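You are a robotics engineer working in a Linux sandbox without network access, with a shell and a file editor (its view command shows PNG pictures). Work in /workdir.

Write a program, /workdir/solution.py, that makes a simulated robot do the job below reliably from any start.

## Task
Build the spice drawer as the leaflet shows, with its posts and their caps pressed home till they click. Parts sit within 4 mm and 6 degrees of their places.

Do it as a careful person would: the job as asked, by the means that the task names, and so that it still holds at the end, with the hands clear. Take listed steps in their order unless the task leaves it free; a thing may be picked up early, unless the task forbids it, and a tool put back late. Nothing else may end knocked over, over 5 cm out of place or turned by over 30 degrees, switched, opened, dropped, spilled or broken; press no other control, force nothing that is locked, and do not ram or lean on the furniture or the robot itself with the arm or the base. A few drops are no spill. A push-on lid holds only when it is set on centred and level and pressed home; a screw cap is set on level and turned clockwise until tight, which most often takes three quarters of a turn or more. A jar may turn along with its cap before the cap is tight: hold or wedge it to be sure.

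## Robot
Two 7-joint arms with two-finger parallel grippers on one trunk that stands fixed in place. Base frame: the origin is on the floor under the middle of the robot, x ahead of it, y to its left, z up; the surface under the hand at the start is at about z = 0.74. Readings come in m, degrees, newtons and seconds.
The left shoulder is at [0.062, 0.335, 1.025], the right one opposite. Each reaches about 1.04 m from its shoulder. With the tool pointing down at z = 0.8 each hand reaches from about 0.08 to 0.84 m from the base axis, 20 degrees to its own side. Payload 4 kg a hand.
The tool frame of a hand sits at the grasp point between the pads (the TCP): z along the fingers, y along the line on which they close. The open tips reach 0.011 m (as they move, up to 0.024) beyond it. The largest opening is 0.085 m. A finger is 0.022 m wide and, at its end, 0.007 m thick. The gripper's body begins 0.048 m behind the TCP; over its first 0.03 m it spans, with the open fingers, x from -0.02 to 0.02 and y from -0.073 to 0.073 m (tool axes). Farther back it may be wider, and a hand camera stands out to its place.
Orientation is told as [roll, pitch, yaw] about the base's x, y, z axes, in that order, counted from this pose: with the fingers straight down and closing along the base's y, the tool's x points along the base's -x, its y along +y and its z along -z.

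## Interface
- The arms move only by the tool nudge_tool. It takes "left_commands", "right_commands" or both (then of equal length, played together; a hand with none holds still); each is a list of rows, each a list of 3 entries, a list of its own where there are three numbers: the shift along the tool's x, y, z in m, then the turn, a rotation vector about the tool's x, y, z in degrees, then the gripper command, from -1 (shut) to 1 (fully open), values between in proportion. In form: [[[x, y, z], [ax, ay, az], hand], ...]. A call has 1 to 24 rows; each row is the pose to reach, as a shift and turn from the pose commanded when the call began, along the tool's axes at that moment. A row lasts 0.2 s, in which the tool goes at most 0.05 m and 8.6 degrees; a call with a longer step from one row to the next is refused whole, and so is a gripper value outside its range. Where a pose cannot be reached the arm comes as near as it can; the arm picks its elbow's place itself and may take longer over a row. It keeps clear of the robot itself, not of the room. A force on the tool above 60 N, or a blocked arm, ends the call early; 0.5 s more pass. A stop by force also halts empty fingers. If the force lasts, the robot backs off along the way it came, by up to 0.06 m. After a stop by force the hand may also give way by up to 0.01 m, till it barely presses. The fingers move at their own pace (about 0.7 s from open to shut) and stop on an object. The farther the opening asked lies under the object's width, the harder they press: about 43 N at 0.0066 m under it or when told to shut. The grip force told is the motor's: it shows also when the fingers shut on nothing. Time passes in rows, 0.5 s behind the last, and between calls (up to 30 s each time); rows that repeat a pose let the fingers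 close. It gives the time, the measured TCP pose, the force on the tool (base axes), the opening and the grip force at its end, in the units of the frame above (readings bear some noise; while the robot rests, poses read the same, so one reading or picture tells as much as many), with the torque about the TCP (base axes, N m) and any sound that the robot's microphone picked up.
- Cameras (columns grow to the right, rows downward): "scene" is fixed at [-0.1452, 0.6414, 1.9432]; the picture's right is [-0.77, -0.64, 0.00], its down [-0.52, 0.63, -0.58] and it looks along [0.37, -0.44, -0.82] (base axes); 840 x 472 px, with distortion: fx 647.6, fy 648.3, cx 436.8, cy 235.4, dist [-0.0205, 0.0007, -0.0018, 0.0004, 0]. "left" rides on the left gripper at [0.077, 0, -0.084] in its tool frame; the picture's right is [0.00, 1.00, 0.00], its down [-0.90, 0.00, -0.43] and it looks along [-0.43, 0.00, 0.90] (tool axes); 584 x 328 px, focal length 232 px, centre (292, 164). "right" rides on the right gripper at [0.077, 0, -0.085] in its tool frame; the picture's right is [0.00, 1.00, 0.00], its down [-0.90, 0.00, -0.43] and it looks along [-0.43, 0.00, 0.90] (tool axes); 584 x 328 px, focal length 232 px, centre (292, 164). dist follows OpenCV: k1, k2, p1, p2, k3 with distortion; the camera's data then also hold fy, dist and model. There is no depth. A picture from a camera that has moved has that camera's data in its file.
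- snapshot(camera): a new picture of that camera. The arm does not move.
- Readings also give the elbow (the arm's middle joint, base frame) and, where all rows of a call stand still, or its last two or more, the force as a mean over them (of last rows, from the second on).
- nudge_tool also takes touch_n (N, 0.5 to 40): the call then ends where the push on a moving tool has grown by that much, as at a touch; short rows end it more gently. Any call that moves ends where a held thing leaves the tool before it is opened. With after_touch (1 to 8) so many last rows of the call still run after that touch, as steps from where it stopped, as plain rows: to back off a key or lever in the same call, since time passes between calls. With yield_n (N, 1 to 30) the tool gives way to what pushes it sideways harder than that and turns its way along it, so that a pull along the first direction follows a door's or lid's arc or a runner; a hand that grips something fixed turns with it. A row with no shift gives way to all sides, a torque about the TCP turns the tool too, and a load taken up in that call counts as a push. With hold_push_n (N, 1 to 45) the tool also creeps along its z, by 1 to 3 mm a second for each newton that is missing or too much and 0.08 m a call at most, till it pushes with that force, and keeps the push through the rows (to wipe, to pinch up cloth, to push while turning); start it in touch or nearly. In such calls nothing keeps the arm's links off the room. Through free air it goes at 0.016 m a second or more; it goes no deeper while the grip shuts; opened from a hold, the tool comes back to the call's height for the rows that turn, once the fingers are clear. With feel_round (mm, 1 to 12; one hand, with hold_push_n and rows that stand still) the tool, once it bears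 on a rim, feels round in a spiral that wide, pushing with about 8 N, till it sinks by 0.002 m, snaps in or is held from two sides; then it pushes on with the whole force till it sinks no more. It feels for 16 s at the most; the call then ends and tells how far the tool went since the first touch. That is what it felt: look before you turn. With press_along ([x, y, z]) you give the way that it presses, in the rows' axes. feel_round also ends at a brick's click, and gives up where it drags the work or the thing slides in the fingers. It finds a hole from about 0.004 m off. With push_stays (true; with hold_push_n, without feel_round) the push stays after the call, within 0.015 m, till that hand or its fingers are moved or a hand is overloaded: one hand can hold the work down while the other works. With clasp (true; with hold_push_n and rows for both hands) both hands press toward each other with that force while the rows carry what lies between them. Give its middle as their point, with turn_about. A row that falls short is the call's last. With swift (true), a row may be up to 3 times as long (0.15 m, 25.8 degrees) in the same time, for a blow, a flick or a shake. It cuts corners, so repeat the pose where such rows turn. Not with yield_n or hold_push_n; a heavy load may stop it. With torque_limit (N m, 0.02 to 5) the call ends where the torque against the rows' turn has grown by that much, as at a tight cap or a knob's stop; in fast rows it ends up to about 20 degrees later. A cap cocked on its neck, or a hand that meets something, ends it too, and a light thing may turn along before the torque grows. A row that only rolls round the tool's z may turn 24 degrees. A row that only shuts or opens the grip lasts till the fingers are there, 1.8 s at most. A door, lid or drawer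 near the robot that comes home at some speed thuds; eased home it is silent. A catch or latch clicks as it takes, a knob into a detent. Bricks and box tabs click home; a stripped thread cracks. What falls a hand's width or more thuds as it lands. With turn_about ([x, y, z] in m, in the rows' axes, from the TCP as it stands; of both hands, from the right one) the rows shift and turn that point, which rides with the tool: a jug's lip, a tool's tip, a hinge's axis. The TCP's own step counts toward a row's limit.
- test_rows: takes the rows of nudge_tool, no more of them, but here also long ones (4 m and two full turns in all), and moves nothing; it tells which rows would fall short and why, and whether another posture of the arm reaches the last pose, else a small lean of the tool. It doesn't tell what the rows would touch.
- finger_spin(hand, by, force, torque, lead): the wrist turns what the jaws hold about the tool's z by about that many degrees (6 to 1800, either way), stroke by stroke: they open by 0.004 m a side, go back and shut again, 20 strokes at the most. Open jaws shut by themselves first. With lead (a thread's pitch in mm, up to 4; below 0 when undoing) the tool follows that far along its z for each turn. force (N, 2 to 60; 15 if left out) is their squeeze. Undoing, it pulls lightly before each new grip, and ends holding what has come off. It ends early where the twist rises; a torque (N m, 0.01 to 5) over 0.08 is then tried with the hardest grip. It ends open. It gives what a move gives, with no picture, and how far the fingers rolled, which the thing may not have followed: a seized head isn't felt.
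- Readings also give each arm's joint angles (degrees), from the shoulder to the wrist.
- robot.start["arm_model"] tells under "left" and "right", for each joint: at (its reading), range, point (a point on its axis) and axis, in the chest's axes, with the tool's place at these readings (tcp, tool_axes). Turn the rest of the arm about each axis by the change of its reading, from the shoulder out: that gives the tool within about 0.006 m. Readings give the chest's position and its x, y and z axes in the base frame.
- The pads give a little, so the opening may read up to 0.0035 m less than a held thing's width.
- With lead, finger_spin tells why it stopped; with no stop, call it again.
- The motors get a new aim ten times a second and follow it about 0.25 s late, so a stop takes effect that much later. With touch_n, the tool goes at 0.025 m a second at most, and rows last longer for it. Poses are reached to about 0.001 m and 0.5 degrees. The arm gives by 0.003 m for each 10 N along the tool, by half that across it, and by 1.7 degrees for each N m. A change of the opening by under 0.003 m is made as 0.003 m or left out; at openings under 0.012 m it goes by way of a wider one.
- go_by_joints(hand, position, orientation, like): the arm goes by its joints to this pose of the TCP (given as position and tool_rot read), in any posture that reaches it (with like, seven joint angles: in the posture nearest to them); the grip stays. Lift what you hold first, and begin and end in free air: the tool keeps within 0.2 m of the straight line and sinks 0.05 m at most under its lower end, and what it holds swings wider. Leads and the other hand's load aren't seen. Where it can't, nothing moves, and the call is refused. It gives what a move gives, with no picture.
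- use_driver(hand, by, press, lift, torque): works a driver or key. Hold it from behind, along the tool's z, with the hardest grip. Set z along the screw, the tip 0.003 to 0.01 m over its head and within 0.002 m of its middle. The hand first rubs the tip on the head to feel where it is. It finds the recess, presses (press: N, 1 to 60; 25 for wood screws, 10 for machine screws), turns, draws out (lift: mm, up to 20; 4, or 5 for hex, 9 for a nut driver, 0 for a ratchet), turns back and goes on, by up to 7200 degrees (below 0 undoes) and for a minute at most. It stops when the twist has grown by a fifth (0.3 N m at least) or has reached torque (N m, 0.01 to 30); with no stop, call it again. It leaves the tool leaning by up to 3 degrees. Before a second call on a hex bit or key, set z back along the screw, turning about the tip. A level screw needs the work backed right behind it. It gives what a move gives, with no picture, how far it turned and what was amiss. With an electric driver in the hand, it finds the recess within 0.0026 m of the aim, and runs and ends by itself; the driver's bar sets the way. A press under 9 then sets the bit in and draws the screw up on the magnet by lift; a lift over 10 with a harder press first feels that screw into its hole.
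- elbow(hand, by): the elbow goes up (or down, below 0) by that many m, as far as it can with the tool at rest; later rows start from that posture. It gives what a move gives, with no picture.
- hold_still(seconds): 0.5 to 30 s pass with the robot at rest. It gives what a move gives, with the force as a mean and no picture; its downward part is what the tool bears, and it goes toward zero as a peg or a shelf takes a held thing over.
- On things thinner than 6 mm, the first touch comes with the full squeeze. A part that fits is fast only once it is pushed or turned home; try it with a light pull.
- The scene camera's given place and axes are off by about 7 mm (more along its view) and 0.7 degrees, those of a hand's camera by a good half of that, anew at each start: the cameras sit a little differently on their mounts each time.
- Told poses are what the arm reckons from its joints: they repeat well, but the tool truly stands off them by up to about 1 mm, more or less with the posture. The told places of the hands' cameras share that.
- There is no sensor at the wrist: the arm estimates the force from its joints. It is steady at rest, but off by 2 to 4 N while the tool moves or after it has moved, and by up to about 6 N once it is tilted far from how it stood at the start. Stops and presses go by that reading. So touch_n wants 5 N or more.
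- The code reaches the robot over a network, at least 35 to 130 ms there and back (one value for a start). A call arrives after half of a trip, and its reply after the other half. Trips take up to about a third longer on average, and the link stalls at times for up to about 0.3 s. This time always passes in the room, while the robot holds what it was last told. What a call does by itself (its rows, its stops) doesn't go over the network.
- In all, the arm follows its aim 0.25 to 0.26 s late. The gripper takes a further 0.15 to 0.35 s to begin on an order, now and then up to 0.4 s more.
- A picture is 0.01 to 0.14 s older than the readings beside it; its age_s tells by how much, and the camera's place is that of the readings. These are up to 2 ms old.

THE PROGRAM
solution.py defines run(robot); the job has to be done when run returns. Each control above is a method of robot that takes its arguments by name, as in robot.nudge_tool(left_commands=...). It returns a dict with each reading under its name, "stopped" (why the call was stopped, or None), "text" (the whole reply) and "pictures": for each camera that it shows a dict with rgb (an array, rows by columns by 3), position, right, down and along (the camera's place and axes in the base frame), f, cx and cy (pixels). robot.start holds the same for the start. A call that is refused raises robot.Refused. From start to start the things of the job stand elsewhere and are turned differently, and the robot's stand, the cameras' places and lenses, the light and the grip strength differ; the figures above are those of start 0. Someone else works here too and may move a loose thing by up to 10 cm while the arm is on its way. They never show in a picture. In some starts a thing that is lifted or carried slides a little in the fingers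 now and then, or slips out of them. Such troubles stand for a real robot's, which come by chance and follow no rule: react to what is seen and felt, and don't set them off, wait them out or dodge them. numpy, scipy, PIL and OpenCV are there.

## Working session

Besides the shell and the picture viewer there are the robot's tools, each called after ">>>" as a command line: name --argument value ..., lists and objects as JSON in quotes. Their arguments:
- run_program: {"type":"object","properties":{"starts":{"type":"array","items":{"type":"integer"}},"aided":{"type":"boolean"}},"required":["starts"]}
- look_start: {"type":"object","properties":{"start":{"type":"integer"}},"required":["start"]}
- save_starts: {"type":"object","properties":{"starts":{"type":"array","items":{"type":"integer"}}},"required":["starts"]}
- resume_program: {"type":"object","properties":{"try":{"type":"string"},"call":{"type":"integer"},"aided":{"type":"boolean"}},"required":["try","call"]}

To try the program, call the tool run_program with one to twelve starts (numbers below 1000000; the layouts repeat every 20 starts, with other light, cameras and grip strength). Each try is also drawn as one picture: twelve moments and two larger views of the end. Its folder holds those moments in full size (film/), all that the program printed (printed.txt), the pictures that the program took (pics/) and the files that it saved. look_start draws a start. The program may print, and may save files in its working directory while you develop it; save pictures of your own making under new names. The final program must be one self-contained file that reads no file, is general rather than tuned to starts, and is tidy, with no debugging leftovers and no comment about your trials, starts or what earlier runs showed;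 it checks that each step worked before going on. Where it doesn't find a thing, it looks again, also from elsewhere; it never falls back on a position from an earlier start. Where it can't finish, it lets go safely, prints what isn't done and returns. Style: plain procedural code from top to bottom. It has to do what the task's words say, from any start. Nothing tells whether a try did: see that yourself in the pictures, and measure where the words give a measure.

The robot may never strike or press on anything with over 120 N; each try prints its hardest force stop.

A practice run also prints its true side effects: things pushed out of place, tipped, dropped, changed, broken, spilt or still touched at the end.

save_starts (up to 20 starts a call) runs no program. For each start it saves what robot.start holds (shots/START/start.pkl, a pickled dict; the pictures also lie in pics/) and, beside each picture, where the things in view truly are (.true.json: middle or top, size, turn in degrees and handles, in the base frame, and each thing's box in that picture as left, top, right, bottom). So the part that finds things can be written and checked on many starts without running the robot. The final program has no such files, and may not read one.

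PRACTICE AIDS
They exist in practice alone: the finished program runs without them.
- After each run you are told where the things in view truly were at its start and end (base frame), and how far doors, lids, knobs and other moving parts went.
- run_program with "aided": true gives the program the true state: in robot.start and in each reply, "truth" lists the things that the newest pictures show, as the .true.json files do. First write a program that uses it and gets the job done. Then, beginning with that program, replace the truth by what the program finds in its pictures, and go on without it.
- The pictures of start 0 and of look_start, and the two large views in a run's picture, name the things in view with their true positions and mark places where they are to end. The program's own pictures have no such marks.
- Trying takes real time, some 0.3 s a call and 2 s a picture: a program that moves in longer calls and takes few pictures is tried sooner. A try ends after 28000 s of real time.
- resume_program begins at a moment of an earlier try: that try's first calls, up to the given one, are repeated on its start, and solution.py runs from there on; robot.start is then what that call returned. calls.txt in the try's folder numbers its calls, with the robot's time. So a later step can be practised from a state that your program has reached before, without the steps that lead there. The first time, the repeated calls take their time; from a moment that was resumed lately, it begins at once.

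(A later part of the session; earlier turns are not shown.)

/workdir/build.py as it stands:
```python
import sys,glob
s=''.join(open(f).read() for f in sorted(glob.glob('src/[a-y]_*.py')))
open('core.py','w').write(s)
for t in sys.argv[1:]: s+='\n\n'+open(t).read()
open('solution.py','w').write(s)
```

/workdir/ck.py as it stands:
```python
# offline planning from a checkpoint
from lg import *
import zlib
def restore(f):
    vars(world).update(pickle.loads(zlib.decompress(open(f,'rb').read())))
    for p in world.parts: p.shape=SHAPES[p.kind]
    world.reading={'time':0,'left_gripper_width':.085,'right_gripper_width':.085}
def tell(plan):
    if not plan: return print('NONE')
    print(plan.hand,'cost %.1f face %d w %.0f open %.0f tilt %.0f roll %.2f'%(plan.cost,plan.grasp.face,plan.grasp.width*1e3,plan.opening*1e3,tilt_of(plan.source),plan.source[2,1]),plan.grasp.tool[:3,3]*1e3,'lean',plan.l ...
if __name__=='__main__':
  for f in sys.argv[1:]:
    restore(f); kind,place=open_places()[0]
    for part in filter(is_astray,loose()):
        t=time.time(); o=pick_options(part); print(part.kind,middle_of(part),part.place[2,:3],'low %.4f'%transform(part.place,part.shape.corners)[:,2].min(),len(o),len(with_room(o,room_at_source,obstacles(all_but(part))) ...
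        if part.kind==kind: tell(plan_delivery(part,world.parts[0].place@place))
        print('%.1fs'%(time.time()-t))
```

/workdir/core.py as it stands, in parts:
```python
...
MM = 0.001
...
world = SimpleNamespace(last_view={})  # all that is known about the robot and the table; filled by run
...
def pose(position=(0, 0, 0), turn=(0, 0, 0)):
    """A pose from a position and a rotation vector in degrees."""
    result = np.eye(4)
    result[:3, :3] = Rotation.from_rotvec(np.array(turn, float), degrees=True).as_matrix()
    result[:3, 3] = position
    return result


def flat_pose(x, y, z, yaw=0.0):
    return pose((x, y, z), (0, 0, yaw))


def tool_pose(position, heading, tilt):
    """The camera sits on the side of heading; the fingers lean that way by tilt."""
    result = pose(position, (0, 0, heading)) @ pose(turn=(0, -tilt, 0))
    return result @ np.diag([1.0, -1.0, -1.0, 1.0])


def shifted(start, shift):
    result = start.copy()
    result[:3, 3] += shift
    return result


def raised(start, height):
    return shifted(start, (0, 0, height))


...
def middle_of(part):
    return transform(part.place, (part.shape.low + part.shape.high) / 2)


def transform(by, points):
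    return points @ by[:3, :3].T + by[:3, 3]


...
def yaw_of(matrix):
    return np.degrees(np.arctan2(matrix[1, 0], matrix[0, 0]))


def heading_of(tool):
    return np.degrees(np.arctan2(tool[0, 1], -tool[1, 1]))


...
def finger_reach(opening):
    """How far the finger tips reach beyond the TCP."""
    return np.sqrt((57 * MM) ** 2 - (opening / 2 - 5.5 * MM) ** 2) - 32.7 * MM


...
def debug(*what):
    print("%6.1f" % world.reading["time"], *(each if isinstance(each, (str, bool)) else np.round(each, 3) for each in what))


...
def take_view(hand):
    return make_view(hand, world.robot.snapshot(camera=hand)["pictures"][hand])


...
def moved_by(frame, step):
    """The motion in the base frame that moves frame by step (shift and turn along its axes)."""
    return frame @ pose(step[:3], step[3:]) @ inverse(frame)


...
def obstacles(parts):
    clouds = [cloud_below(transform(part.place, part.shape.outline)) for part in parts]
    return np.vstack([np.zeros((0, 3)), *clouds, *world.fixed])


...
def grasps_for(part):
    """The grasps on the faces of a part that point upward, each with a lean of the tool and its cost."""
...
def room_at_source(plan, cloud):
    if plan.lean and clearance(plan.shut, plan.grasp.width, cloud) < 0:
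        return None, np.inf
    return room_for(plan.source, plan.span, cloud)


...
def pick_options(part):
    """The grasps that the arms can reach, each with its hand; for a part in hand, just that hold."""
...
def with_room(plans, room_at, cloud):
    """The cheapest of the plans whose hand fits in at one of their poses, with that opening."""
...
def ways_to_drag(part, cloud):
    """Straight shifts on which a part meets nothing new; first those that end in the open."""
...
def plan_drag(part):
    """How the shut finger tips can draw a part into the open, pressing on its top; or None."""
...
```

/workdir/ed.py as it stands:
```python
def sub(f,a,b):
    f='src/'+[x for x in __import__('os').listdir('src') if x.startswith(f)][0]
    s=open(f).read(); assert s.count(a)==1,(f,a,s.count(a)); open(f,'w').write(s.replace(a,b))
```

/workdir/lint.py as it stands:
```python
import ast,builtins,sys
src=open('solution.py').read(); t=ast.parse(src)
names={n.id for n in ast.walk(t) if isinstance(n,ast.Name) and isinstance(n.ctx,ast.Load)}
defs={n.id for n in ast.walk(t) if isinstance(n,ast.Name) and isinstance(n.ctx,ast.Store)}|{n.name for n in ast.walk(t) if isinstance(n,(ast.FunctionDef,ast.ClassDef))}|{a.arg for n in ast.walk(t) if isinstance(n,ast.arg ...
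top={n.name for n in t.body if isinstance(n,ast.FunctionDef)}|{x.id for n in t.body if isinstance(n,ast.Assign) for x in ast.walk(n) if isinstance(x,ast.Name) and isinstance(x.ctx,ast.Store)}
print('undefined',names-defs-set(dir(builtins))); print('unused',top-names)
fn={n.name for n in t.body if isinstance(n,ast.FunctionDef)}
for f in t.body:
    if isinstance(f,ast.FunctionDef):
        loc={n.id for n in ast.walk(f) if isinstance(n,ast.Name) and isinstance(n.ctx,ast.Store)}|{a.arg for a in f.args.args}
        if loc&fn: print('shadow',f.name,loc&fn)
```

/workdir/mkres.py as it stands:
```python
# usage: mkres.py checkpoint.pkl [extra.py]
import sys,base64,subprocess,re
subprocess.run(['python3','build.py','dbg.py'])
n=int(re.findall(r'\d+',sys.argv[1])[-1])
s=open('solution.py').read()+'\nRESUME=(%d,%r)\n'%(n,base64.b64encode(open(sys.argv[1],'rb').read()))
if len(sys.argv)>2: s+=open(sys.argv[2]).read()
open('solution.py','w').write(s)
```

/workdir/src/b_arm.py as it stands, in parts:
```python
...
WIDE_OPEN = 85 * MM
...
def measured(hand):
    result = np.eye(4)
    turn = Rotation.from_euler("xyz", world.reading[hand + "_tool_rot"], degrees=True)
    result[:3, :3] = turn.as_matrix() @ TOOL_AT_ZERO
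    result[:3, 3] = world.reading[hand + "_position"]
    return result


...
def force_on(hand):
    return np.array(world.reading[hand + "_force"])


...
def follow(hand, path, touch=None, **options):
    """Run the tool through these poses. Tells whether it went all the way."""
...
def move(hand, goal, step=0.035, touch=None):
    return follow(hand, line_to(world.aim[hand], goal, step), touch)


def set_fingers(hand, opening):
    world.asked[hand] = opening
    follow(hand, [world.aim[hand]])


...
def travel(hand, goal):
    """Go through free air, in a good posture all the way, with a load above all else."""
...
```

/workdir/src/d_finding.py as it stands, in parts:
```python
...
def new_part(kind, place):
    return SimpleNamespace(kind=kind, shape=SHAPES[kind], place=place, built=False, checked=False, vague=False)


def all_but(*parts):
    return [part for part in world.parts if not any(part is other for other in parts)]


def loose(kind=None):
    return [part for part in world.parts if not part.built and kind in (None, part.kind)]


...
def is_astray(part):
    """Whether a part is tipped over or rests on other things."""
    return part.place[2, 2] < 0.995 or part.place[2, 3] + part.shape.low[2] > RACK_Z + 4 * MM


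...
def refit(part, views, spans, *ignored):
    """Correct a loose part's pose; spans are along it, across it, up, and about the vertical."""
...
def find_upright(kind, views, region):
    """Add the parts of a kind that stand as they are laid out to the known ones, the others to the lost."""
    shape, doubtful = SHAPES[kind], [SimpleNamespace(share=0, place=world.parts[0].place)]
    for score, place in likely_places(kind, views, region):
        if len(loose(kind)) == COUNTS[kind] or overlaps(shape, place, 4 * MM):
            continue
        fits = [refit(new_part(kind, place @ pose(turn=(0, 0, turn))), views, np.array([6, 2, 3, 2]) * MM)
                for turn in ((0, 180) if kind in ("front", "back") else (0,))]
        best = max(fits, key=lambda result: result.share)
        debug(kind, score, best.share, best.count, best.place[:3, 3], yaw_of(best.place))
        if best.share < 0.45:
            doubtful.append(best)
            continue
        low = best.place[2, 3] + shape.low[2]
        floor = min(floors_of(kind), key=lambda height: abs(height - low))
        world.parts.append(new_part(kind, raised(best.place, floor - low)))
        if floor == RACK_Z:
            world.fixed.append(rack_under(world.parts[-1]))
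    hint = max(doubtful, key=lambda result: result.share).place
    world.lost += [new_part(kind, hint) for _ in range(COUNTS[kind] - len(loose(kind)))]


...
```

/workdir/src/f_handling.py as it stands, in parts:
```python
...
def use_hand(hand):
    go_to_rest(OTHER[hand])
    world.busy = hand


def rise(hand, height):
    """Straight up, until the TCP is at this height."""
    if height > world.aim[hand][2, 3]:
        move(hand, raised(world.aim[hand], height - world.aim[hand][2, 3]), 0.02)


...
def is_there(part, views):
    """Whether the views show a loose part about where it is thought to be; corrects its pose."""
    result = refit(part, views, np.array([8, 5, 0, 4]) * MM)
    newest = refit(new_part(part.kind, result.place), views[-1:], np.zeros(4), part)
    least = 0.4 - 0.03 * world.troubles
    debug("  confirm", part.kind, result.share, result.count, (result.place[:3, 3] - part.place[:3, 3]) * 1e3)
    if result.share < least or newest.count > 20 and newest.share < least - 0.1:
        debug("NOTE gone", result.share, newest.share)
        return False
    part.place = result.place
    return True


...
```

```bash
cd /workdir && python3 - <<'EOF'
from ed import sub
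sub('d_f','''        best = max(fits, key=lambda result: result.share)
        debug(kind''','''        best = max(fits, key=lambda result: result.merit)
        debug(kind''')
sub('f_','''    least = 0.4 - 0.03 * world.troubles
''','''    least = 0.4 - 0.03 * world.troubles
    if part.kind in ("front", "back"):
        reverse = new_part(part.kind, result.place @ pose(turn=(0, 0, 180)))
        least = max(least, refit(reverse, views, np.array([3, 2, 0, 0]) * MM, part).share - 0.1)
''')
EOF
python3 build.py dbg.py; cat > t47.py <<'EOF'
from ck import *
restore('runs/026_start105/ck_0572.pkl')
part=[p for p in loose() if is_astray(p)][0]
t=time.time(); o=pick_options(part); print(len(o),time.time()-t, len(list(grasps_for(part))))
cloud=obstacles(all_but(part))
t=time.time(); s,u=ways_to_drag(part,cloud); print(len(s),time.time()-t)
print(np.array(s)[:,0].min(), middle_of(part))
for sh in s:
    if sh[0]<-0.015:
        q=new_part(part.kind,shifted(part.place,sh)); t=time.time(); o=pick_options(q); print(sh*1e3,len(o),len(with_room(o,room_at_source,cloud)),time.time()-t)
for turn in (-75,-60,-45,-30,30,45,60,75):
        q=new_part(part.kind,moved_by(flat_pose(*middle_of(part)),np.array([0,0.04,0,0,0,turn]))@part.place); o=pick_options(q); print(turn,len(o),[round(p.cost,1) for p in with_room(o,room_at_source,cloud)[:2]])
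EOF
python3 t47.py
```

```text
84 0.32576966285705566 630
437 0.51715087890625
-0.05931052522800795 [ 0.82 -0.21  0.74]
[-15.96  27.74   0.  ] 145 0 0.2069404125213623
[-28.24  28.33   0.  ] 186 0 0.23272061347961426
[-17.95  31.2    0.  ] 149 0 0.21363568305969238
[-25.42  25.49   0.  ] 175 0 0.20309209823608398
[-31.07  31.16   0.  ] 201 0 0.26950526237487793
[-19.95  34.67   0.  ] 151 0 0.1977860927581787
[-22.59  22.66   0.  ] 164 0 0.18210864067077637
[-33.89  33.99   0.  ] 212 0 0.2937288284301758
[-19.77  19.83   0.  ] 158 0 0.19834613800048828
[-34.61  20.05   0.  ] 204 0 0.2827579975128174
[-21.94  38.14   0.  ] 158 0 0.17107248306274414
[-16.95  17.     0.  ] 155 0 0.1926405429840088
[-31.15  18.05   0.  ] 189 0 0.22448158264160156
[-36.72  36.82   0.  ] 214 0 0.27392077445983887
[-38.07  22.06   0.  ] 215 0 0.33860158920288086
[-27.69  16.04   0.  ] 183 0 0.23766613006591797
[-23.94  41.6    0.  ] 169 0 0.24637246131896973
[-41.53  24.06   0.  ] 228 0 0.3295769691467285
[-39.54  39.66   0.  ] 227 0 0.31348156929016113
[-24.23  14.04   0.  ] 173 0 0.22315645217895508
[-20.77  12.03   0.  ] 166 0 0.20530962944030762
[-25.93  45.07   0.  ] 185 0 0.25278782844543457
[-42.36  42.49   0.  ] 239 0 0.3257408142089844
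[-34.76   9.37   0.  ] 197 0 0.22482895851135254
[-30.9    8.33   0.  ] 190 0 0.2172989845275879
[-27.93  48.54   0.  ] 192 0 0.2795696258544922
[-45.19  45.32   0.  ] 243 0 0.40082550048828125
[-27.04   7.29   0.  ] 182 0 0.21364259719848633
[-23.17   6.25   0.  ] 174 0 0.21200203895568848
[-48.01  48.15   0.  ] 254 0 0.37834954261779785
[-29.92  52.01   0.  ] 197 0 0.2843465805053711
[-50.84  50.99   0.  ] 256 0 0.4110264778137207
[-15.44  57.98   0.  ] 112 0 0.18598723411560059
[-24.     0.03   0.  ] 172 0 0.18998503684997559
[-31.92  55.47   0.  ] 200 0 0.29029035568237305
[-28.     0.04   0.  ] 185 0 0.2148454189300537
[-32.     0.05   0.  ] 191 0 0.251009464263916
[-53.66  53.82   0.  ] 259 0 0.43428540229797363
[-16.47  61.84   0.  ] 124 0 0.231719970703125
[-33.91  58.94   0.  ] 214 0 0.3392176628112793
[-17.   -16.95   0.  ] 156 0 0.1628408432006836
[-56.49  56.65   0.  ] 273 0 0.5507204532623291
[-23.19  -6.18   0.  ] 171 0 0.2245476245880127
[-20.8  -11.97   0.  ] 161 0 0.17529296875
[-16.04 -27.69   0.  ] 147 0 0.1733260154724121
[-17.5   65.71   0.  ] 128 0 0.23949670791625977
[-27.06  -7.21   0.  ] 183 0 0.2237401008605957
[-35.91  62.41   0.  ] 217 0 0.3215217590332031
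[-59.31  59.48   0.  ] 287 0 0.5650029182434082
[-19.83 -19.77   0.  ] 158 0 0.18193650245666504
[-30.92  -8.24   0.  ] 191 0 0.2577688694000244
[-18.05 -31.15   0.  ] 151 0 0.17092108726501465
[-24.27 -13.96   0.  ] 168 0 0.2113358974456787
[-22.66 -22.59   0.  ] 162 0 0.2037367820739746
[-20.05 -34.61   0.  ] 152 0 0.18898510932922363
-75 230 [np.float64(0.2), np.float64(0.6)]
-60 222 [np.float64(0.2), np.float64(0.6)]
-45 198 [np.float64(0.6), np.float64(0.6)]
-30 149 [np.float64(2.8), np.float64(4.0)]
30 248 [np.float64(0.6), np.float64(2.3)]
45 286 [np.float64(0.5), np.float64(0.8)]
60 298 [np.float64(0.2), np.float64(0.5)]
75 271 [np.float64(0.2), np.float64(0.5)]
```

```bash
cd /workdir && cat > ex4.py <<'EOF'
def resumed():
    part=[p for p in loose() if is_astray(p)][0]; hand='right'
    use_hand(hand); set_fingers(hand,WIDE_OPEN)
    top=middle_of(part)+[0,0,0.003]
    def tell():
        take_view(hand); debug('T',*[np.array([*t['centre'],t['yaw']]) for t in TRUTH[-1] if 'side' in t['name']],force_on(hand),measured(hand)[:3,3],heading_of(measured(hand)))
    tool=raised(tool_pose(top,yaw_of(part.place)-90,30)@pose((0,0,-finger_reach(WIDE_OPEN))),0.0055)
    travel(hand,raised(tool,0.16)); tell()
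    move(hand,raised(tool,0.02),0.005,touch=9); move(hand,raised(tool,-0.012),0.002,touch=6)
    follow(hand,[world.aim[hand]]*15,hold_push_n=8); tell()
    for shift,turn in (((0,0.03,0),0),((0,0,0),-20),((0,0,0),-20),((-0.02,0,0),-10)):
        world.aim[hand]=measured(hand)
        c=transform(world.aim[hand],np.array([0,0,0.011]))
        goal=moved_by(pose(c),np.array([*shift,0,0,turn]))@world.aim[hand]
        n=12; path=[moved_by(pose(c),np.array([*shift,0,0,turn])*k/n)@world.aim[hand] for k in range(1,n+1)]
        follow(hand,path,hold_push_n=8); tell()
    rise(hand,0.92); tell()
EOF
python3 mkres.py runs/026_start105/ck_0572.pkl ex4.py
```

```text
(no output)
```

>>> resume_program --try "026_start105" --call 572 --aided true

```text
start 105: the program ran to its end; ended at 1123 s after 24 calls; force stops 0; side effects: none; picture: runs/027_start105/film.png
truly, at the start (base frame, m): drawer bottom middle [0.659, 0.016, 0.751], turned 2.0 degrees; drawer front middle [0.615, 0.168, 0.777], turned 0.0 degrees; drawer back middle [0.615, 0.228, 0.777], turned -180.0 degrees; drawer side middle [0.695, -0.265, 0.777], turned 0.0 degrees; long rail middle [0.615, 0.335, 0.747], turned 0.0 degrees; short rail middle [0.451, 0.202, 0.747], turned -94.0 degrees; drawer side middle [0.695, -0.31, 0.777], turned 0.0 degrees; long rail middle [0.655, 0.472, 0.747], turned 1.0 degrees; short rail middle [0.439, -0.182, 0.747], turned -83.0 degrees; short divider middle [0.695, -0.355, 0.773], turned 0.0 degrees; short divider middle [0.695, -0.4, 0.773], turned 0.0 degrees; short divider middle [0.695, -0.445, 0.773], turned 0.0 degrees; long divider middle [0.615, 0.28, 0.773], turned 0.0 degrees; corner post middle [0.555, -0.27, 0.796], turned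 -90.0 degrees; corner post middle [0.555, -0.33, 0.796], turned -90.0 degrees; corner post middle [0.555, -0.39, 0.796], turned -90.0 degrees
truly, at the end (base frame, m): drawer bottom middle [0.622, 0.025, 0.751], turned 4.0 degrees; drawer front middle [0.616, 0.118, 0.792], turned -176.0 degrees; drawer back middle [0.629, -0.059, 0.792], turned 4.0 degrees; drawer side middle [0.796, -0.184, 0.743], turned 96.0 degrees; long rail middle [0.615, 0.335, 0.747], turned 0.0 degrees; short rail middle [0.451, 0.202, 0.747], turned -94.0 degrees; drawer side middle [0.695, -0.31, 0.777], turned 0.0 degrees; long rail middle [0.655, 0.472, 0.747], turned 1.0 degrees; short rail middle [0.439, -0.182, 0.747], turned -83.0 degrees; short divider middle [0.695, -0.355, 0.773], turned 0.0 degrees; short divider middle [0.695, -0.4, 0.773], turned 0.0 degrees; short divider middle [0.695, -0.445, 0.773], turned 0.0 degrees; long divider middle [0.615, 0.28, 0.773], turned 0.0 degrees; corner post middle [0.752, 0.12, 0.799], turned 4.0 degrees; corner post middle [0.48, 0.101, 0.799], turned -86.0 degrees; corner post middle [0.493, -0.071, 0.799], turned -86.0 degrees
DONE 7
```

```bash
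cd /workdir && cat runs/027_start105/debug.txt | cut -c1-220
```

```text
1094.7 T [  0.81  -0.21   0.74 105.  ] [ 0.69 -0.31  0.78  0.  ] [-2.3 -1.   2.1] [ 0.81 -0.21  0.92] 15.1
1108.5 T [  0.81  -0.21   0.74 105.  ] [ 0.69 -0.31  0.78  0.  ] [-4.5 -0.7  6.6] [ 0.81 -0.21  0.76] 15.1
1111.6 T [  0.81  -0.19   0.74 105.  ] [ 0.69 -0.31  0.78  0.  ] [-2.1 -3.6  6.8] [ 0.81 -0.18  0.76] 15.0
1114.7 T [  0.81  -0.18   0.74 104.  ] [ 0.69 -0.31  0.78  0.  ] [-1.9 -1.   9.6] [ 0.82 -0.18  0.76] -4.749
1117.9 T [  0.81  -0.18   0.74 103.  ] [ 0.69 -0.31  0.78  0.  ] [-1.9 -0.6  9.9] [ 0.82 -0.18  0.76] -24.6
1121.0 T [ 0.8  -0.18  0.74 99.  ] [ 0.69 -0.31  0.78  0.  ] [ 2.2 -1.2 10.8] [ 0.8  -0.18  0.76] -35.137
1123.3 T [ 0.8  -0.18  0.74 96.  ] [ 0.69 -0.31  0.78  0.  ] [-1.1  0.2  2. ] [ 0.8  -0.18  0.91] -35.05
```

```bash
cd /workdir && python3 - <<'EOF'
from ed import sub
sub('e_','''def ways_to_drag(part, cloud):
    """Straight shifts on which a part meets nothing new; first those that end in the open."""''','''def can_be_gripped(part, cloud):
    return any(room_at_source(option, cloud)[0] for option in pick_options(part) if option.cost < 5)


def ways_to_drag(part, cloud):
    """Straight shifts on which a part meets nothing new; first those that end where it can be gripped."""''')
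sub('e_','''            if (gaps[apart] < 0).any() or end[0] < min(0.34, frame[0, 3]):
                break
            cost = length / 15 - (gaps - room).min(initial=0.02) + max(np.linalg.norm(end[:2]) - 0.7, 0) / 15
''','''            if (gaps[apart] < 0).any() or not min(0.34, frame[0, 3]) <= end[0] <= max(0.72, frame[0, 3]):
                break
            cost = length / 15 - (gaps - room).min(initial=0.02) + max(np.linalg.norm(end[:2]) - 0.7, 0) / 15
''')
sub('e_','''    return [shift for _, shift in sorted(ways, key=lambda way: way[0])], upright
''','''    shifts = []
    for _, shift in sorted(ways, key=lambda way: way[0]):
        if len(shifts) < 40 and all(np.linalg.norm(shift - other) > 0.014 for other in shifts):
            shifts.append(shift)
    return sorted(shifts, key=lambda shift: not can_be_gripped(
        new_part(part.kind, shifted(part.place, shift)), cloud)), upright
''')
sub('e_','''    for shift in shifts[:200]:''','''    for shift in shifts:''')
EOF
python3 build.py dbg.py inj.py && python3 lint.py; cat > t47.py <<'EOF'
from ck import *
for f in sys.argv[1:]:
    restore(f)
    for p in world.parts: p.vague=False
    world.searched=False; world.finds=[]
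    part=[p for p in loose() if is_astray(p)][0]
    t=time.time(); p=plan_drag(part); print(part.kind,middle_of(part),p and p.shift,time.time()-t)
EOF
python3 t47.py runs/026_start105/ck_0572.pkl runs/019_start69/ck_0619.pkl; sed -i 's/^SEED=0/SEED=1/' inj.py; python3 build.py dbg.py inj.py
```

```text
undefined set()
unused {'run'}
side [ 0.82 -0.21  0.74] [-0.01  0.03  0.  ] 2.8906636238098145
short divider [ 0.66 -0.18  0.77] [ 0.01 -0.03  0.  ] 13.912075757980347
```

>>> run_program --starts '[112,113,114,115,116,117,118,119,120,121,122,125]' --aided true

```text
start 112: the program ran to its end; ended at 3804 s after 1875 calls; force stops 0; side effects: sd tie1 on the floor; picture: runs/028_start112/film.png
truly, at the start (base frame, m): drawer bottom middle [0.635, -0.05, 0.751], turned -90.0 degrees; drawer front middle [0.615, 0.167, 0.777], turned 0.0 degrees; drawer back middle [0.615, 0.228, 0.777], turned -180.0 degrees; drawer side middle [0.695, -0.265, 0.777], turned 0.0 degrees; long rail middle [0.623, 0.33, 0.747], turned 2.0 degrees; short rail middle [0.477, -0.021, 0.747], turned -80.0 degrees; drawer side middle [0.702, -0.31, 0.777], turned 0.0 degrees; long rail middle [0.722, 0.427, 0.747], turned 1.0 degrees; short rail middle [0.453, -0.276, 0.747], turned 101.0 degrees; short divider middle [0.695, -0.355, 0.773], turned 0.0 degrees; short divider middle [0.695, -0.4, 0.773], turned 0.0 degrees; short divider middle [0.695, -0.445, 0.773], turned 0.0 degrees; long divider middle [0.615, 0.28, 0.773], turned 0.0 degrees; corner post middle [0.555, -0.27, 0.796], turned -90.0 degrees; corner post middle [0.555, -0.33, 0.796], turned -90.0 degrees; corner post middle [0.555, -0.39, 0.796], turned -90.0 degrees
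truly, at the end (base frame, m): drawer bottom middle [0.635, -0.05, 0.751], turned -90.0 degrees; drawer front middle [0.542, -0.05, 0.792], turned -90.0 degrees; drawer back middle [0.719, -0.05, 0.792], turned 90.0 degrees; long rail middle [0.55, -0.05, 0.832], turned 90.0 degrees; short rail middle [0.636, 0.086, 0.832], turned 0.0 degrees; drawer side middle [0.635, -0.185, 0.792], turned 0.0 degrees; long rail middle [0.721, -0.05, 0.832], turned -90.0 degrees; short rail middle [-0.022, -0.799, 0.008], turned -59.0 degrees; short divider middle [0.635, 0.015, 0.788], turned 0.0 degrees; short divider middle [0.636, -0.115, 0.788], turned 0.0 degrees; short divider middle [0.636, -0.05, 0.788], turned 0.0 degrees; long divider middle [0.636, -0.05, 0.788], turned 90.0 degrees; corner post middle [0.721, 0.086, 0.799], turned -90.0 degrees; corner post middle [0.549, -0.186, 0.799], turned 0.0 degrees; corner post middle [0.721, -0.186, 0.799], turned -90.0 degrees; corner post middle [0.549, 0.086, 0.799], turned -90.0 degrees
FAILED RuntimeError('no short rail can be brought to its place') 16

start 113: the program ran to its end; ended at 1725 s after 1142 calls; force stops 0; side effects: none; picture: runs/028_start113/film.png
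truly, at the start (base frame, m): drawer bottom middle [0.581, 0.051, 0.751], turned 87.0 degrees; drawer front middle [0.515, 0.267, 0.777], turned 0.0 degrees; drawer back middle [0.515, 0.328, 0.777], turned -180.0 degrees; drawer side middle [0.601, -0.142, 0.773], turned -2.0 degrees; long rail middle [0.538, 0.443, 0.747], turned -4.0 degrees; short rail middle [0.364, 0.073, 0.747], turned -103.0 degrees; drawer side middle [0.595, -0.21, 0.777], turned 0.0 degrees; long rail middle [0.556, 0.517, 0.747], turned -8.0 degrees; short rail middle [0.346, -0.103, 0.747], turned -81.0 degrees; short divider middle [0.595, -0.255, 0.773], turned 0.0 degrees; short divider middle [0.595, -0.3, 0.773], turned 0.0 degrees; short divider middle [0.595, -0.345, 0.773], turned 0.0 degrees; long divider middle [0.515, 0.38, 0.773], turned 0.0 degrees; corner post middle [0.455, -0.17, 0.796], turned -90.0 degrees; corner post middle [0.455, -0.23, 0.796], turned -90.0 degrees; corner post middle [0.455, -0.29, 0.796], turned -90.0 degrees
truly, at the end (base frame, m): drawer bottom middle [0.582, 0.051, 0.751], turned 87.0 degrees; drawer front middle [0.489, 0.057, 0.792], turned -93.0 degrees; drawer back middle [0.665, 0.046, 0.792], turned 87.0 degrees; drawer side middle [0.589, 0.186, 0.792], turned -3.0 degrees; long rail middle [0.496, 0.057, 0.832], turned -94.0 degrees; short rail middle [0.574, -0.085, 0.832], turned 177.0 degrees; drawer side middle [0.574, -0.084, 0.792], turned -3.0 degrees; long rail middle [0.667, 0.045, 0.832], turned -94.0 degrees; short rail middle [0.59, 0.187, 0.832], turned -4.0 degrees; short divider middle [0.581, 0.051, 0.788], turned -4.0 degrees; short divider middle [0.585, 0.116, 0.788], turned -4.0 degrees; short divider middle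 [0.577, -0.014, 0.788], turned -4.0 degrees; long divider middle [0.581, 0.05, 0.788], turned 86.0 degrees; corner post middle [0.488, -0.08, 0.799], turned -93.0 degrees; corner post middle [0.676, 0.181, 0.799], turned -93.0 degrees; corner post middle [0.659, -0.09, 0.799], turned -94.0 degrees
DONE 21

start 114: the program ran to its end; ended at 1966 s after 1183 calls; force stops 0; side effects: none; picture: runs/028_start114/film.png
truly, at the start (base frame, m): drawer bottom middle [0.537, -0.003, 0.751], turned 16.0 degrees; drawer front middle [0.515, 0.218, 0.777], turned 0.0 degrees; drawer back middle [0.515, 0.278, 0.777], turned -180.0 degrees; drawer side middle [0.58, -0.188, 0.773], turned -4.0 degrees; long rail middle [0.472, 0.383, 0.747], turned 12.0 degrees; short rail middle [0.335, 0.07, 0.747], turned -91.0 degrees; drawer side middle [0.595, -0.26, 0.777], turned 0.0 degrees; long rail middle [0.618, 0.498, 0.747], turned 176.0 degrees; short rail middle [0.332, -0.185, 0.747], turned 95.0 degrees; short divider middle [0.595, -0.305, 0.773], turned 0.0 degrees; short divider middle [0.595, -0.35, 0.773], turned 0.0 degrees; short divider middle [0.595, -0.395, 0.773], turned 0.0 degrees; long divider middle [0.515, 0.33, 0.773], turned 0.0 degrees; corner post middle [0.455, -0.22, 0.796], turned -90.0 degrees; corner post middle [0.455, -0.28, 0.796], turned -90.0 degrees; corner post middle [0.455, -0.34, 0.796], turned -90.0 degrees
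truly, at the end (base frame, m): drawer bottom middle [0.537, -0.003, 0.751], turned 16.0 degrees; drawer front middle [0.511, 0.087, 0.792], turned -164.0 degrees; drawer back middle [0.56, -0.084, 0.792], turned 16.0 degrees; drawer side middle [0.668, 0.035, 0.792], turned -74.0 degrees; long rail middle [0.513, 0.08, 0.832], turned 16.0 degrees; short rail middle [0.407, -0.04, 0.832], turned -74.0 degrees; drawer side middle [0.407, -0.04, 0.792], turned -74.0 degrees; long rail middle [0.561, -0.085, 0.832], turned -164.0 degrees; short rail middle [0.668, 0.035, 0.832], turned 106.0 degrees; short divider middle [0.537, -0.003, 0.788], turned 106.0 degrees; short divider middle [0.474, -0.021, 0.788], turned -74.0 degrees; short divider middle [0.599, 0.014, 0.788], turned -74.0 degrees; long divider middle [0.537, -0.003, 0.788], turned 16.0 degrees; corner post middle [0.645, 0.117, 0.799], turned -75.0 degrees; corner post middle [0.692, -0.048, 0.799], turned -74.0 degrees; corner post middle [0.43, -0.123, 0.799], turned -74.0 degrees
DONE 21

start 115: the program ran to its end; ended at 986 s after 542 calls; force stops 1, the hardest at 180 N; side effects: sd post0 on the floor; sd post1 on the floor; sd post2 on the floor; sd post3 on the floor; sd front on the floor; picture: runs/028_start115/film.png
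truly, at the start (base frame, m): drawer bottom middle [0.585, 0.05, 0.751], turned -90.0 degrees; drawer front middle [0.565, 0.268, 0.777], turned 0.0 degrees; drawer back middle [0.565, 0.328, 0.777], turned -180.0 degrees; drawer side middle [0.631, -0.136, 0.773], turned 8.0 degrees; long rail middle [0.498, 0.48, 0.747], turned -23.0 degrees; short rail middle [0.393, 0.268, 0.747], turned 100.0 degrees; drawer side middle [0.645, -0.21, 0.777], turned 0.0 degrees; long rail middle [0.553, 0.611, 0.747], turned 2.0 degrees; short rail middle [0.403, 0.092, 0.747], turned 71.0 degrees; short divider middle [0.645, -0.255, 0.773], turned 0.0 degrees; short divider middle [0.645, -0.3, 0.773], turned 0.0 degrees; short divider middle [0.557, -0.389, 0.769], turned 3.0 degrees; long divider middle [0.565, 0.38, 0.773], turned 0.0 degrees; corner post middle [0.505, -0.17, 0.796], turned -90.0 degrees; corner post middle [0.505, -0.23, 0.796], turned -90.0 degrees; corner post middle [0.505, -0.29, 0.796], turned -90.0 degrees
truly, at the end (base frame, m): drawer bottom middle [0.733, 0.023, 0.75], turned 124.0 degrees; drawer back middle [0.565, 0.328, 0.777], turned -180.0 degrees; drawer side middle [0.629, -0.137, 0.773], turned 7.0 degrees; long rail middle [0.498, 0.48, 0.747], turned -23.0 degrees; short rail middle [0.393, 0.268, 0.747], turned 100.0 degrees; drawer side middle [0.645, -0.21, 0.777], turned 0.0 degrees; long rail middle [0.553, 0.611, 0.747], turned 2.0 degrees; short rail middle [0.403, 0.092, 0.747], turned 71.0 degrees; short divider middle [0.645, -0.255, 0.773], turned 0.0 degrees; short divider middle [0.645, -0.3, 0.773], turned 0.0 degrees; short divider middle [0.557, -0.389, 0.769], turned 3.0 degrees; long divider middle [0.565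, 0.38, 0.773], turned 0.0 degrees; corner post middle [-0.232, 0.272, 0.013], turned 68.0 degrees; post cap middle [0.386, -0.081, 0.747], turned 31.0 degrees; post cap middle [0.557, -0.475, 0.747], turned -86.0 degrees; post cap middle [0.44, -0.23, 0.747], turned -83.0 degrees
FAILED RuntimeError('the drawer is not where it was') 5

start 116: the program ran to its end; ended at 8862 s after 4555 calls; force stops 0; side effects: sd cap3 on the floor; picture: runs/028_start116/film.png
truly, at the start (base frame, m): drawer bottom middle [0.543, -0.095, 0.751], turned -103.0 degrees; drawer front middle [0.515, 0.118, 0.777], turned 0.0 degrees; drawer back middle [0.515, 0.178, 0.777], turned -180.0 degrees; drawer side middle [0.595, -0.315, 0.777], turned 0.0 degrees; long rail middle [0.61, 0.306, 0.747], turned 0.0 degrees; short rail middle [0.357, 0.007, 0.747], turned -78.0 degrees; drawer side middle [0.595, -0.36, 0.777], turned 0.0 degrees; long rail middle [0.603, 0.416, 0.747], turned 35.0 degrees; short rail middle [0.349, -0.203, 0.747], turned 74.0 degrees; short divider middle [0.595, -0.405, 0.773], turned 0.0 degrees; short divider middle [0.595, -0.45, 0.773], turned 0.0 degrees; short divider middle [0.654, -0.517, 0.769], turned 13.0 degrees; long divider middle [0.515, 0.23, 0.773], turned 0.0 degrees; corner post middle [0.455, -0.32, 0.796], turned -90.0 degrees; corner post middle [0.455, -0.38, 0.796], turned -90.0 degrees; corner post middle [0.455, -0.44, 0.796], turned -90.0 degrees
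truly, at the end (base frame, m): drawer bottom middle [0.543, -0.095, 0.751], turned -103.0 degrees; drawer front middle [0.452, -0.075, 0.792], turned -103.0 degrees; drawer back middle [0.625, -0.113, 0.792], turned 77.0 degrees; drawer side middle [0.513, -0.227, 0.792], turned -13.0 degrees; long rail middle [0.46, -0.076, 0.832], turned -103.0 degrees; short rail middle [0.573, 0.038, 0.832], turned -13.0 degrees; long rail middle [0.627, -0.113, 0.832], turned 77.0 degrees; short rail middle [0.514, -0.228, 0.832], turned -13.0 degrees; short divider middle [0.543, -0.095, 0.788], turned -12.0 degrees; short divider middle [0.529, -0.158, 0.788], turned -12.0 degrees; short divider middle [0.558, -0.032, 0.788], turned -12.0 degrees; long divider middle [0.543, -0.095, 0.788], turned 77.0 degrees; corner post middle [0.657, 0.019, 0.799], turned -103.0 degrees; corner post middle [0.489, 0.056, 0.799], turned -102.0 degrees; corner post middle [0.429, -0.209, 0.799], turned -103.0 degrees; corner post middle [0.597, -0.247, 0.799], turned -103.0 degrees
FAILED RuntimeError('no cap can be brought to its place') 20

start 117: the program ran to its end; ended at 958 s after 410 calls; force stops 0; side effects: none; picture: runs/028_start117/film.png
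truly, at the start (base frame, m): drawer bottom middle [0.652, 0.037, 0.751], turned 102.0 degrees; drawer front middle [0.615, 0.268, 0.777], turned 0.0 degrees; drawer back middle [0.615, 0.328, 0.777], turned -180.0 degrees; drawer side middle [0.695, -0.165, 0.777], turned 0.0 degrees; long rail middle [0.606, 0.449, 0.747], turned 3.0 degrees; short rail middle [0.49, 0.152, 0.747], turned -84.0 degrees; drawer side middle [0.695, -0.21, 0.777], turned 0.0 degrees; long rail middle [0.738, 0.527, 0.747], turned -6.0 degrees; short rail middle [0.431, -0.282, 0.747], turned 83.0 degrees; short divider middle [0.695, -0.255, 0.773], turned 0.0 degrees; short divider middle [0.695, -0.3, 0.773], turned 0.0 degrees; short divider middle [0.696, -0.391, 0.769], turned -22.0 degrees; long divider middle [0.615, 0.38, 0.773], turned 0.0 degrees; corner post middle [0.555, -0.17, 0.796], turned -90.0 degrees; corner post middle [0.555, -0.23, 0.796], turned -90.0 degrees; corner post middle [0.555, -0.29, 0.796], turned -90.0 degrees
truly, at the end (base frame, m): drawer bottom middle [0.652, 0.037, 0.751], turned 102.0 degrees; drawer front middle [0.615, 0.268, 0.777], turned 0.0 degrees; drawer back middle [0.615, 0.328, 0.777], turned -180.0 degrees; drawer side middle [0.695, -0.165, 0.777], turned 0.0 degrees; long rail middle [0.606, 0.449, 0.747], turned 3.0 degrees; short rail middle [0.49, 0.152, 0.747], turned -84.0 degrees; drawer side middle [0.736, -0.209, 0.777], turned -1.0 degrees; long rail middle [0.738, 0.527, 0.747], turned -6.0 degrees; short rail middle [0.431, -0.282, 0.747], turned 83.0 degrees; short divider middle [0.695, -0.256, 0.773], turned 0.0 degrees; short divider middle [0.695, -0.3, 0.773], turned 0.0 degrees; short divider middle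 [0.696, -0.391, 0.769], turned -22.0 degrees; long divider middle [0.615, 0.38, 0.773], turned 0.0 degrees; corner post middle [0.707, 0.188, 0.799], turned -78.0 degrees; corner post middle [0.555, -0.23, 0.796], turned -90.0 degrees; corner post middle [0.765, -0.078, 0.799], turned -168.0 degrees
FAILED RuntimeError('the post cannot be gripped where it lies') 3

start 118: the program ran to its end; ended at 2599 s after 1448 calls; force stops 0; side effects: none; picture: runs/028_start118/film.png
truly, at the start (base frame, m): drawer bottom middle [0.685, 0.0, 0.751], turned -90.0 degrees; drawer front middle [0.665, 0.218, 0.777], turned 0.0 degrees; drawer back middle [0.665, 0.278, 0.777], turned -180.0 degrees; drawer side middle [0.745, -0.215, 0.777], turned 0.0 degrees; long rail middle [0.599, 0.382, 0.747], turned -176.0 degrees; short rail middle [0.818, 0.066, 0.747], turned 86.0 degrees; drawer side middle [0.745, -0.26, 0.777], turned 0.0 degrees; long rail middle [0.663, 0.542, 0.747], turned 129.0 degrees; short rail middle [0.48, -0.212, 0.747], turned 85.0 degrees; short divider middle [0.745, -0.305, 0.773], turned 0.0 degrees; short divider middle [0.745, -0.35, 0.773], turned 0.0 degrees; short divider middle [0.744, -0.394, 0.773], turned 0.0 degrees; long divider middle [0.665, 0.33, 0.773], turned 0.0 degrees; corner post middle [0.605, -0.22, 0.796], turned -90.0 degrees; corner post middle [0.605, -0.28, 0.796], turned -90.0 degrees; corner post middle [0.605, -0.34, 0.796], turned -90.0 degrees
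truly, at the end (base frame, m): drawer bottom middle [0.676, 0.001, 0.751], turned -91.0 degrees; drawer front middle [0.582, 0.002, 0.792], turned -91.0 degrees; drawer back middle [0.76, -0.001, 0.792], turned 89.0 degrees; drawer side middle [0.673, -0.135, 0.792], turned -1.0 degrees; long rail middle [0.59, 0.003, 0.832], turned -91.0 degrees; short rail middle [0.679, 0.136, 0.832], turned 179.0 degrees; drawer side middle [0.679, 0.137, 0.792], turned -1.0 degrees; long rail middle [0.761, -0.001, 0.832], turned 89.0 degrees; short rail middle [0.672, -0.135, 0.832], turned -1.0 degrees; short divider middle [0.676, 0.001, 0.788], turned -1.0 degrees; short divider middle [0.677, 0.065, 0.788], turned -1.0 degrees; short divider middle [0.674, -0.064, 0.788], turned -1.0 degrees; long divider middle [0.675, 0.0, 0.788], turned -92.0 degrees; corner post middle [0.765, 0.134, 0.799], turned -91.0 degrees; corner post middle [0.758, -0.137, 0.799], turned -1.0 degrees; corner post middle [0.593, 0.139, 0.799], turned -91.0 degrees
FAILED RuntimeError('the cap is not where it was') 19

start 119: the program ran to its end; ended at 1856 s after 1185 calls; force stops 0; side effects: none; picture: runs/028_start119/film.png
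truly, at the start (base frame, m): drawer bottom middle [0.505, 0.039, 0.751], turned -179.0 degrees; drawer front middle [0.465, 0.218, 0.777], turned 0.0 degrees; drawer back middle [0.465, 0.278, 0.777], turned -180.0 degrees; drawer side middle [0.545, -0.215, 0.777], turned 0.0 degrees; long rail middle [0.483, 0.393, 0.747], turned -12.0 degrees; short rail middle [0.305, 0.084, 0.747], turned -88.0 degrees; drawer side middle [0.545, -0.26, 0.777], turned 0.0 degrees; long rail middle [0.569, 0.513, 0.747], turned 12.0 degrees; short rail middle [0.313, -0.094, 0.747], turned -90.0 degrees; short divider middle [0.545, -0.305, 0.773], turned 0.0 degrees; short divider middle [0.545, -0.35, 0.773], turned 0.0 degrees; short divider middle [0.604, -0.424, 0.769], turned 21.0 degrees; long divider middle [0.465, 0.33, 0.773], turned 0.0 degrees; corner post middle [0.405, -0.22, 0.796], turned -90.0 degrees; corner post middle [0.405, -0.28, 0.796], turned -90.0 degrees; corner post middle [0.405, -0.34, 0.796], turned -90.0 degrees
truly, at the end (base frame, m): drawer bottom middle [0.506, 0.03, 0.751], turned -179.0 degrees; drawer front middle [0.504, 0.123, 0.792], turned -179.0 degrees; drawer back middle [0.508, -0.054, 0.792], turned 1.0 degrees; drawer side middle [0.641, 0.032, 0.792], turned 91.0 degrees; long rail middle [0.504, 0.115, 0.832], turned 1.0 degrees; short rail middle [0.642, 0.031, 0.832], turned -89.0 degrees; drawer side middle [0.37, 0.028, 0.792], turned 91.0 degrees; long rail middle [0.507, -0.056, 0.832], turned 1.0 degrees; short rail middle [0.37, 0.027, 0.832], turned -89.0 degrees; short divider middle [0.441, 0.028, 0.788], turned 91.0 degrees; short divider middle [0.506, 0.029, 0.788], turned 91.0 degrees; short divider middle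 [0.571, 0.031, 0.788], turned 91.0 degrees; long divider middle [0.506, 0.029, 0.788], turned 1.0 degrees; corner post middle [0.643, -0.054, 0.799], turned -89.0 degrees; corner post middle [0.641, 0.118, 0.799], turned -89.0 degrees; corner post middle [0.369, 0.114, 0.799], turned -89.0 degrees
DONE 21

start 120: the program ran to its end; ended at 2067 s after 1203 calls; force stops 0; side effects: none; picture: runs/028_start120/film.png
truly, at the start (base frame, m): drawer bottom middle [0.485, 0.0, 0.751], turned -90.0 degrees; drawer front middle [0.465, 0.218, 0.777], turned 0.0 degrees; drawer back middle [0.465, 0.278, 0.777], turned -180.0 degrees; drawer side middle [0.545, -0.215, 0.777], turned 0.0 degrees; long rail middle [0.43, 0.392, 0.747], turned 0.0 degrees; short rail middle [0.323, 0.017, 0.747], turned -99.0 degrees; drawer side middle [0.545, -0.26, 0.777], turned 0.0 degrees; long rail middle [0.444, 0.482, 0.747], turned 179.0 degrees; short rail middle [0.315, -0.273, 0.747], turned 82.0 degrees; short divider middle [0.545, -0.305, 0.773], turned 0.0 degrees; short divider middle [0.545, -0.35, 0.773], turned 0.0 degrees; short divider middle [0.545, -0.395, 0.773], turned 0.0 degrees; long divider middle [0.465, 0.33, 0.773], turned 0.0 degrees; corner post middle [0.405, -0.22, 0.796], turned -90.0 degrees; corner post middle [0.405, -0.28, 0.796], turned -90.0 degrees; corner post middle [0.405, -0.34, 0.796], turned -90.0 degrees
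truly, at the end (base frame, m): drawer bottom middle [0.485, 0.0, 0.751], turned -90.0 degrees; drawer front middle [0.392, 0.0, 0.792], turned -90.0 degrees; drawer back middle [0.569, 0.0, 0.792], turned 90.0 degrees; drawer side middle [0.485, 0.137, 0.792], turned 0.0 degrees; long rail middle [0.399, 0.001, 0.832], turned -90.0 degrees; short rail middle [0.485, 0.137, 0.832], turned -180.0 degrees; drawer side middle [0.485, -0.136, 0.792], turned 0.0 degrees; long rail middle [0.571, 0.0, 0.832], turned 90.0 degrees; short rail middle [0.486, -0.135, 0.832], turned 0.0 degrees; short divider middle [0.484, -0.065, 0.788], turned 0.0 degrees; short divider middle [0.484, 0.065, 0.788], turned 0.0 degrees; short divider middle [0.484, 0.0, 0.788], turned 0.0 degrees; long divider middle [0.485, -0.001, 0.788], turned -90.0 degrees; corner post middle [0.571, 0.136, 0.799], turned -90.0 degrees; corner post middle [0.571, -0.136, 0.799], turned -90.0 degrees; corner post middle [0.399, -0.136, 0.799], turned -90.0 degrees
DONE 21

start 121: the program ran to its end; ended at 893 s after 478 calls; force stops 0; side effects: none; picture: runs/028_start121/film.png
truly, at the start (base frame, m): drawer bottom middle [0.553, 0.04, 0.751], turned -115.0 degrees; drawer front middle [0.474, 0.557, 0.773], turned -172.0 degrees; drawer back middle [0.515, 0.328, 0.777], turned -180.0 degrees; drawer side middle [0.595, -0.165, 0.777], turned 0.0 degrees; long rail middle [0.649, 0.434, 0.747], turned -174.0 degrees; short rail middle [0.341, 0.153, 0.747], turned -95.0 degrees; drawer side middle [0.595, -0.21, 0.777], turned 0.0 degrees; long rail middle [0.541, 0.484, 0.747], turned -3.0 degrees; short rail middle [0.372, -0.081, 0.747], turned -89.0 degrees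; short divider middle [0.595, -0.255, 0.773], turned 0.0 degrees; short divider middle [0.595, -0.3, 0.773], turned 0.0 degrees; short divider middle [0.595, -0.345, 0.773], turned 0.0 degrees; long divider middle [0.515, 0.38, 0.773], turned 0.0 degrees; corner post middle [0.455, -0.17, 0.796], turned -90.0 degrees; corner post middle [0.455, -0.23, 0.796], turned -90.0 degrees; corner post middle [0.455, -0.29, 0.796], turned -90.0 degrees
truly, at the end (base frame, m): drawer bottom middle [0.554, 0.04, 0.751], turned -115.0 degrees; drawer front middle [0.464, 0.434, 0.756], turned -171.0 degrees; drawer back middle [0.515, 0.328, 0.777], turned -180.0 degrees; drawer side middle [0.595, -0.165, 0.777], turned 0.0 degrees; long rail middle [0.65, 0.427, 0.747], turned -170.0 degrees; short rail middle [0.341, 0.153, 0.747], turned -95.0 degrees; drawer side middle [0.595, -0.21, 0.777], turned 0.0 degrees; long rail middle [0.544, 0.488, 0.747], turned -2.0 degrees; short rail middle [0.372, -0.081, 0.747], turned -89.0 degrees; short divider middle [0.595, -0.255, 0.773], turned 0.0 degrees; short divider middle [0.595, -0.3, 0.773], turned 0.0 degrees; short divider middle [0.595, -0.345, 0.773], turned 0.0 degrees; long divider middle [0.512, 0.38, 0.773], turned 0.0 degrees; corner post middle [0.532, 0.199, 0.799], turned -115.0 degrees; corner post middle [0.688, 0.127, 0.799], turned -115.0 degrees; corner post middle [0.575, -0.12, 0.799], turned -115.0 degrees
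FAILED RuntimeError('the front is not where it was') 5

start 122: the program ran to its end; ended at 2082 s after 1197 calls; force stops 0; side effects: none; picture: runs/028_start122/film.png
truly, at the start (base frame, m): drawer bottom middle [0.585, -0.046, 0.751], turned -86.0 degrees; drawer front middle [0.565, 0.168, 0.777], turned 0.0 degrees; drawer back middle [0.565, 0.228, 0.777], turned -180.0 degrees; drawer side middle [0.645, -0.265, 0.777], turned 0.0 degrees; long rail middle [0.633, 0.327, 0.747], turned -6.0 degrees; short rail middle [0.408, 0.08, 0.747], turned -92.0 degrees; drawer side middle [0.645, -0.31, 0.777], turned 0.0 degrees; long rail middle [0.619, 0.498, 0.747], turned -23.0 degrees; short rail middle [0.393, -0.188, 0.747], turned -102.0 degrees; short divider middle [0.645, -0.355, 0.773], turned 0.0 degrees; short divider middle [0.645, -0.4, 0.773], turned 0.0 degrees; short divider middle [0.645, -0.445, 0.773], turned 0.0 degrees; long divider middle [0.565, 0.28, 0.773], turned 0.0 degrees; corner post middle [0.505, -0.27, 0.796], turned -90.0 degrees; corner post middle [0.505, -0.33, 0.796], turned -90.0 degrees; corner post middle [0.505, -0.39, 0.796], turned -90.0 degrees
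truly, at the end (base frame, m): drawer bottom middle [0.585, -0.046, 0.751], turned -86.0 degrees; drawer front middle [0.491, -0.052, 0.792], turned -86.0 degrees; drawer back middle [0.669, -0.041, 0.792], turned 94.0 degrees; drawer side middle [0.576, 0.089, 0.792], turned 4.0 degrees; long rail middle [0.499, -0.052, 0.832], turned -86.0 degrees; short rail middle [0.577, 0.089, 0.832], turned -176.0 degrees; drawer side middle [0.593, -0.182, 0.792], turned 4.0 degrees; long rail middle [0.671, -0.041, 0.832], turned -87.0 degrees; short rail middle [0.593, -0.182, 0.832], turned -176.0 degrees; short divider middle [0.589, -0.111, 0.788], turned 4.0 degrees; short divider middle [0.585, -0.046, 0.788], turned 4.0 degrees; short divider middle [0.58, 0.019, 0.788], turned 4.0 degrees; long divider middle [0.585, -0.046, 0.788], turned -86.0 degrees; corner post middle [0.679, -0.177, 0.799], turned -86.0 degrees; corner post middle [0.491, 0.084, 0.799], turned -86.0 degrees; corner post middle [0.662, 0.095, 0.799], turned -176.0 degrees
DONE 21

start 125: the program ran to its end; ended at 2861 s after 1589 calls; force stops 0; side effects: none; picture: runs/028_start125/film.png
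truly, at the start (base frame, m): drawer bottom middle [0.659, 0.016, 0.751], turned 2.0 degrees; drawer front middle [0.615, 0.168, 0.777], turned 0.0 degrees; drawer back middle [0.615, 0.228, 0.777], turned -180.0 degrees; drawer side middle [0.695, -0.265, 0.777], turned 0.0 degrees; long rail middle [0.615, 0.335, 0.747], turned 0.0 degrees; short rail middle [0.451, 0.202, 0.747], turned -94.0 degrees; drawer side middle [0.695, -0.31, 0.777], turned 0.0 degrees; long rail middle [0.655, 0.472, 0.747], turned 1.0 degrees; short rail middle [0.439, -0.182, 0.747], turned -83.0 degrees; short divider middle [0.695, -0.355, 0.773], turned 0.0 degrees; short divider middle [0.695, -0.4, 0.773], turned 0.0 degrees; short divider middle [0.695, -0.445, 0.773], turned 0.0 degrees; long divider middle [0.615, 0.28, 0.773], turned 0.0 degrees; corner post middle [0.555, -0.27, 0.796], turned -90.0 degrees; corner post middle [0.555, -0.33, 0.796], turned -90.0 degrees; corner post middle [0.555, -0.39, 0.796], turned -90.0 degrees
truly, at the end (base frame, m): drawer bottom middle [0.61, 0.013, 0.751], turned 3.0 degrees; drawer front middle [0.605, 0.106, 0.792], turned -177.0 degrees; drawer back middle [0.614, -0.071, 0.792], turned 3.0 degrees; drawer side middle [0.745, 0.02, 0.792], turned 93.0 degrees; long rail middle [0.605, 0.099, 0.832], turned 3.0 degrees; short rail middle [0.746, 0.02, 0.832], turned -87.0 degrees; drawer side middle [0.474, 0.005, 0.792], turned 93.0 degrees; long rail middle [0.615, -0.073, 0.832], turned 3.0 degrees; short rail middle [0.474, 0.005, 0.832], turned -87.0 degrees; short divider middle [0.61, 0.013, 0.788], turned -87.0 degrees; short divider middle [0.545, 0.009, 0.788], turned -87.0 degrees; short divider middle [0.675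, 0.016, 0.788], turned 93.0 degrees; long divider middle [0.61, 0.013, 0.788], turned -177.0 degrees; corner post middle [0.75, -0.066, 0.799], turned -86.0 degrees; corner post middle [0.741, 0.106, 0.799], turned -87.0 degrees; corner post middle [0.47, 0.092, 0.799], turned -87.0 degrees
DONE 21
```

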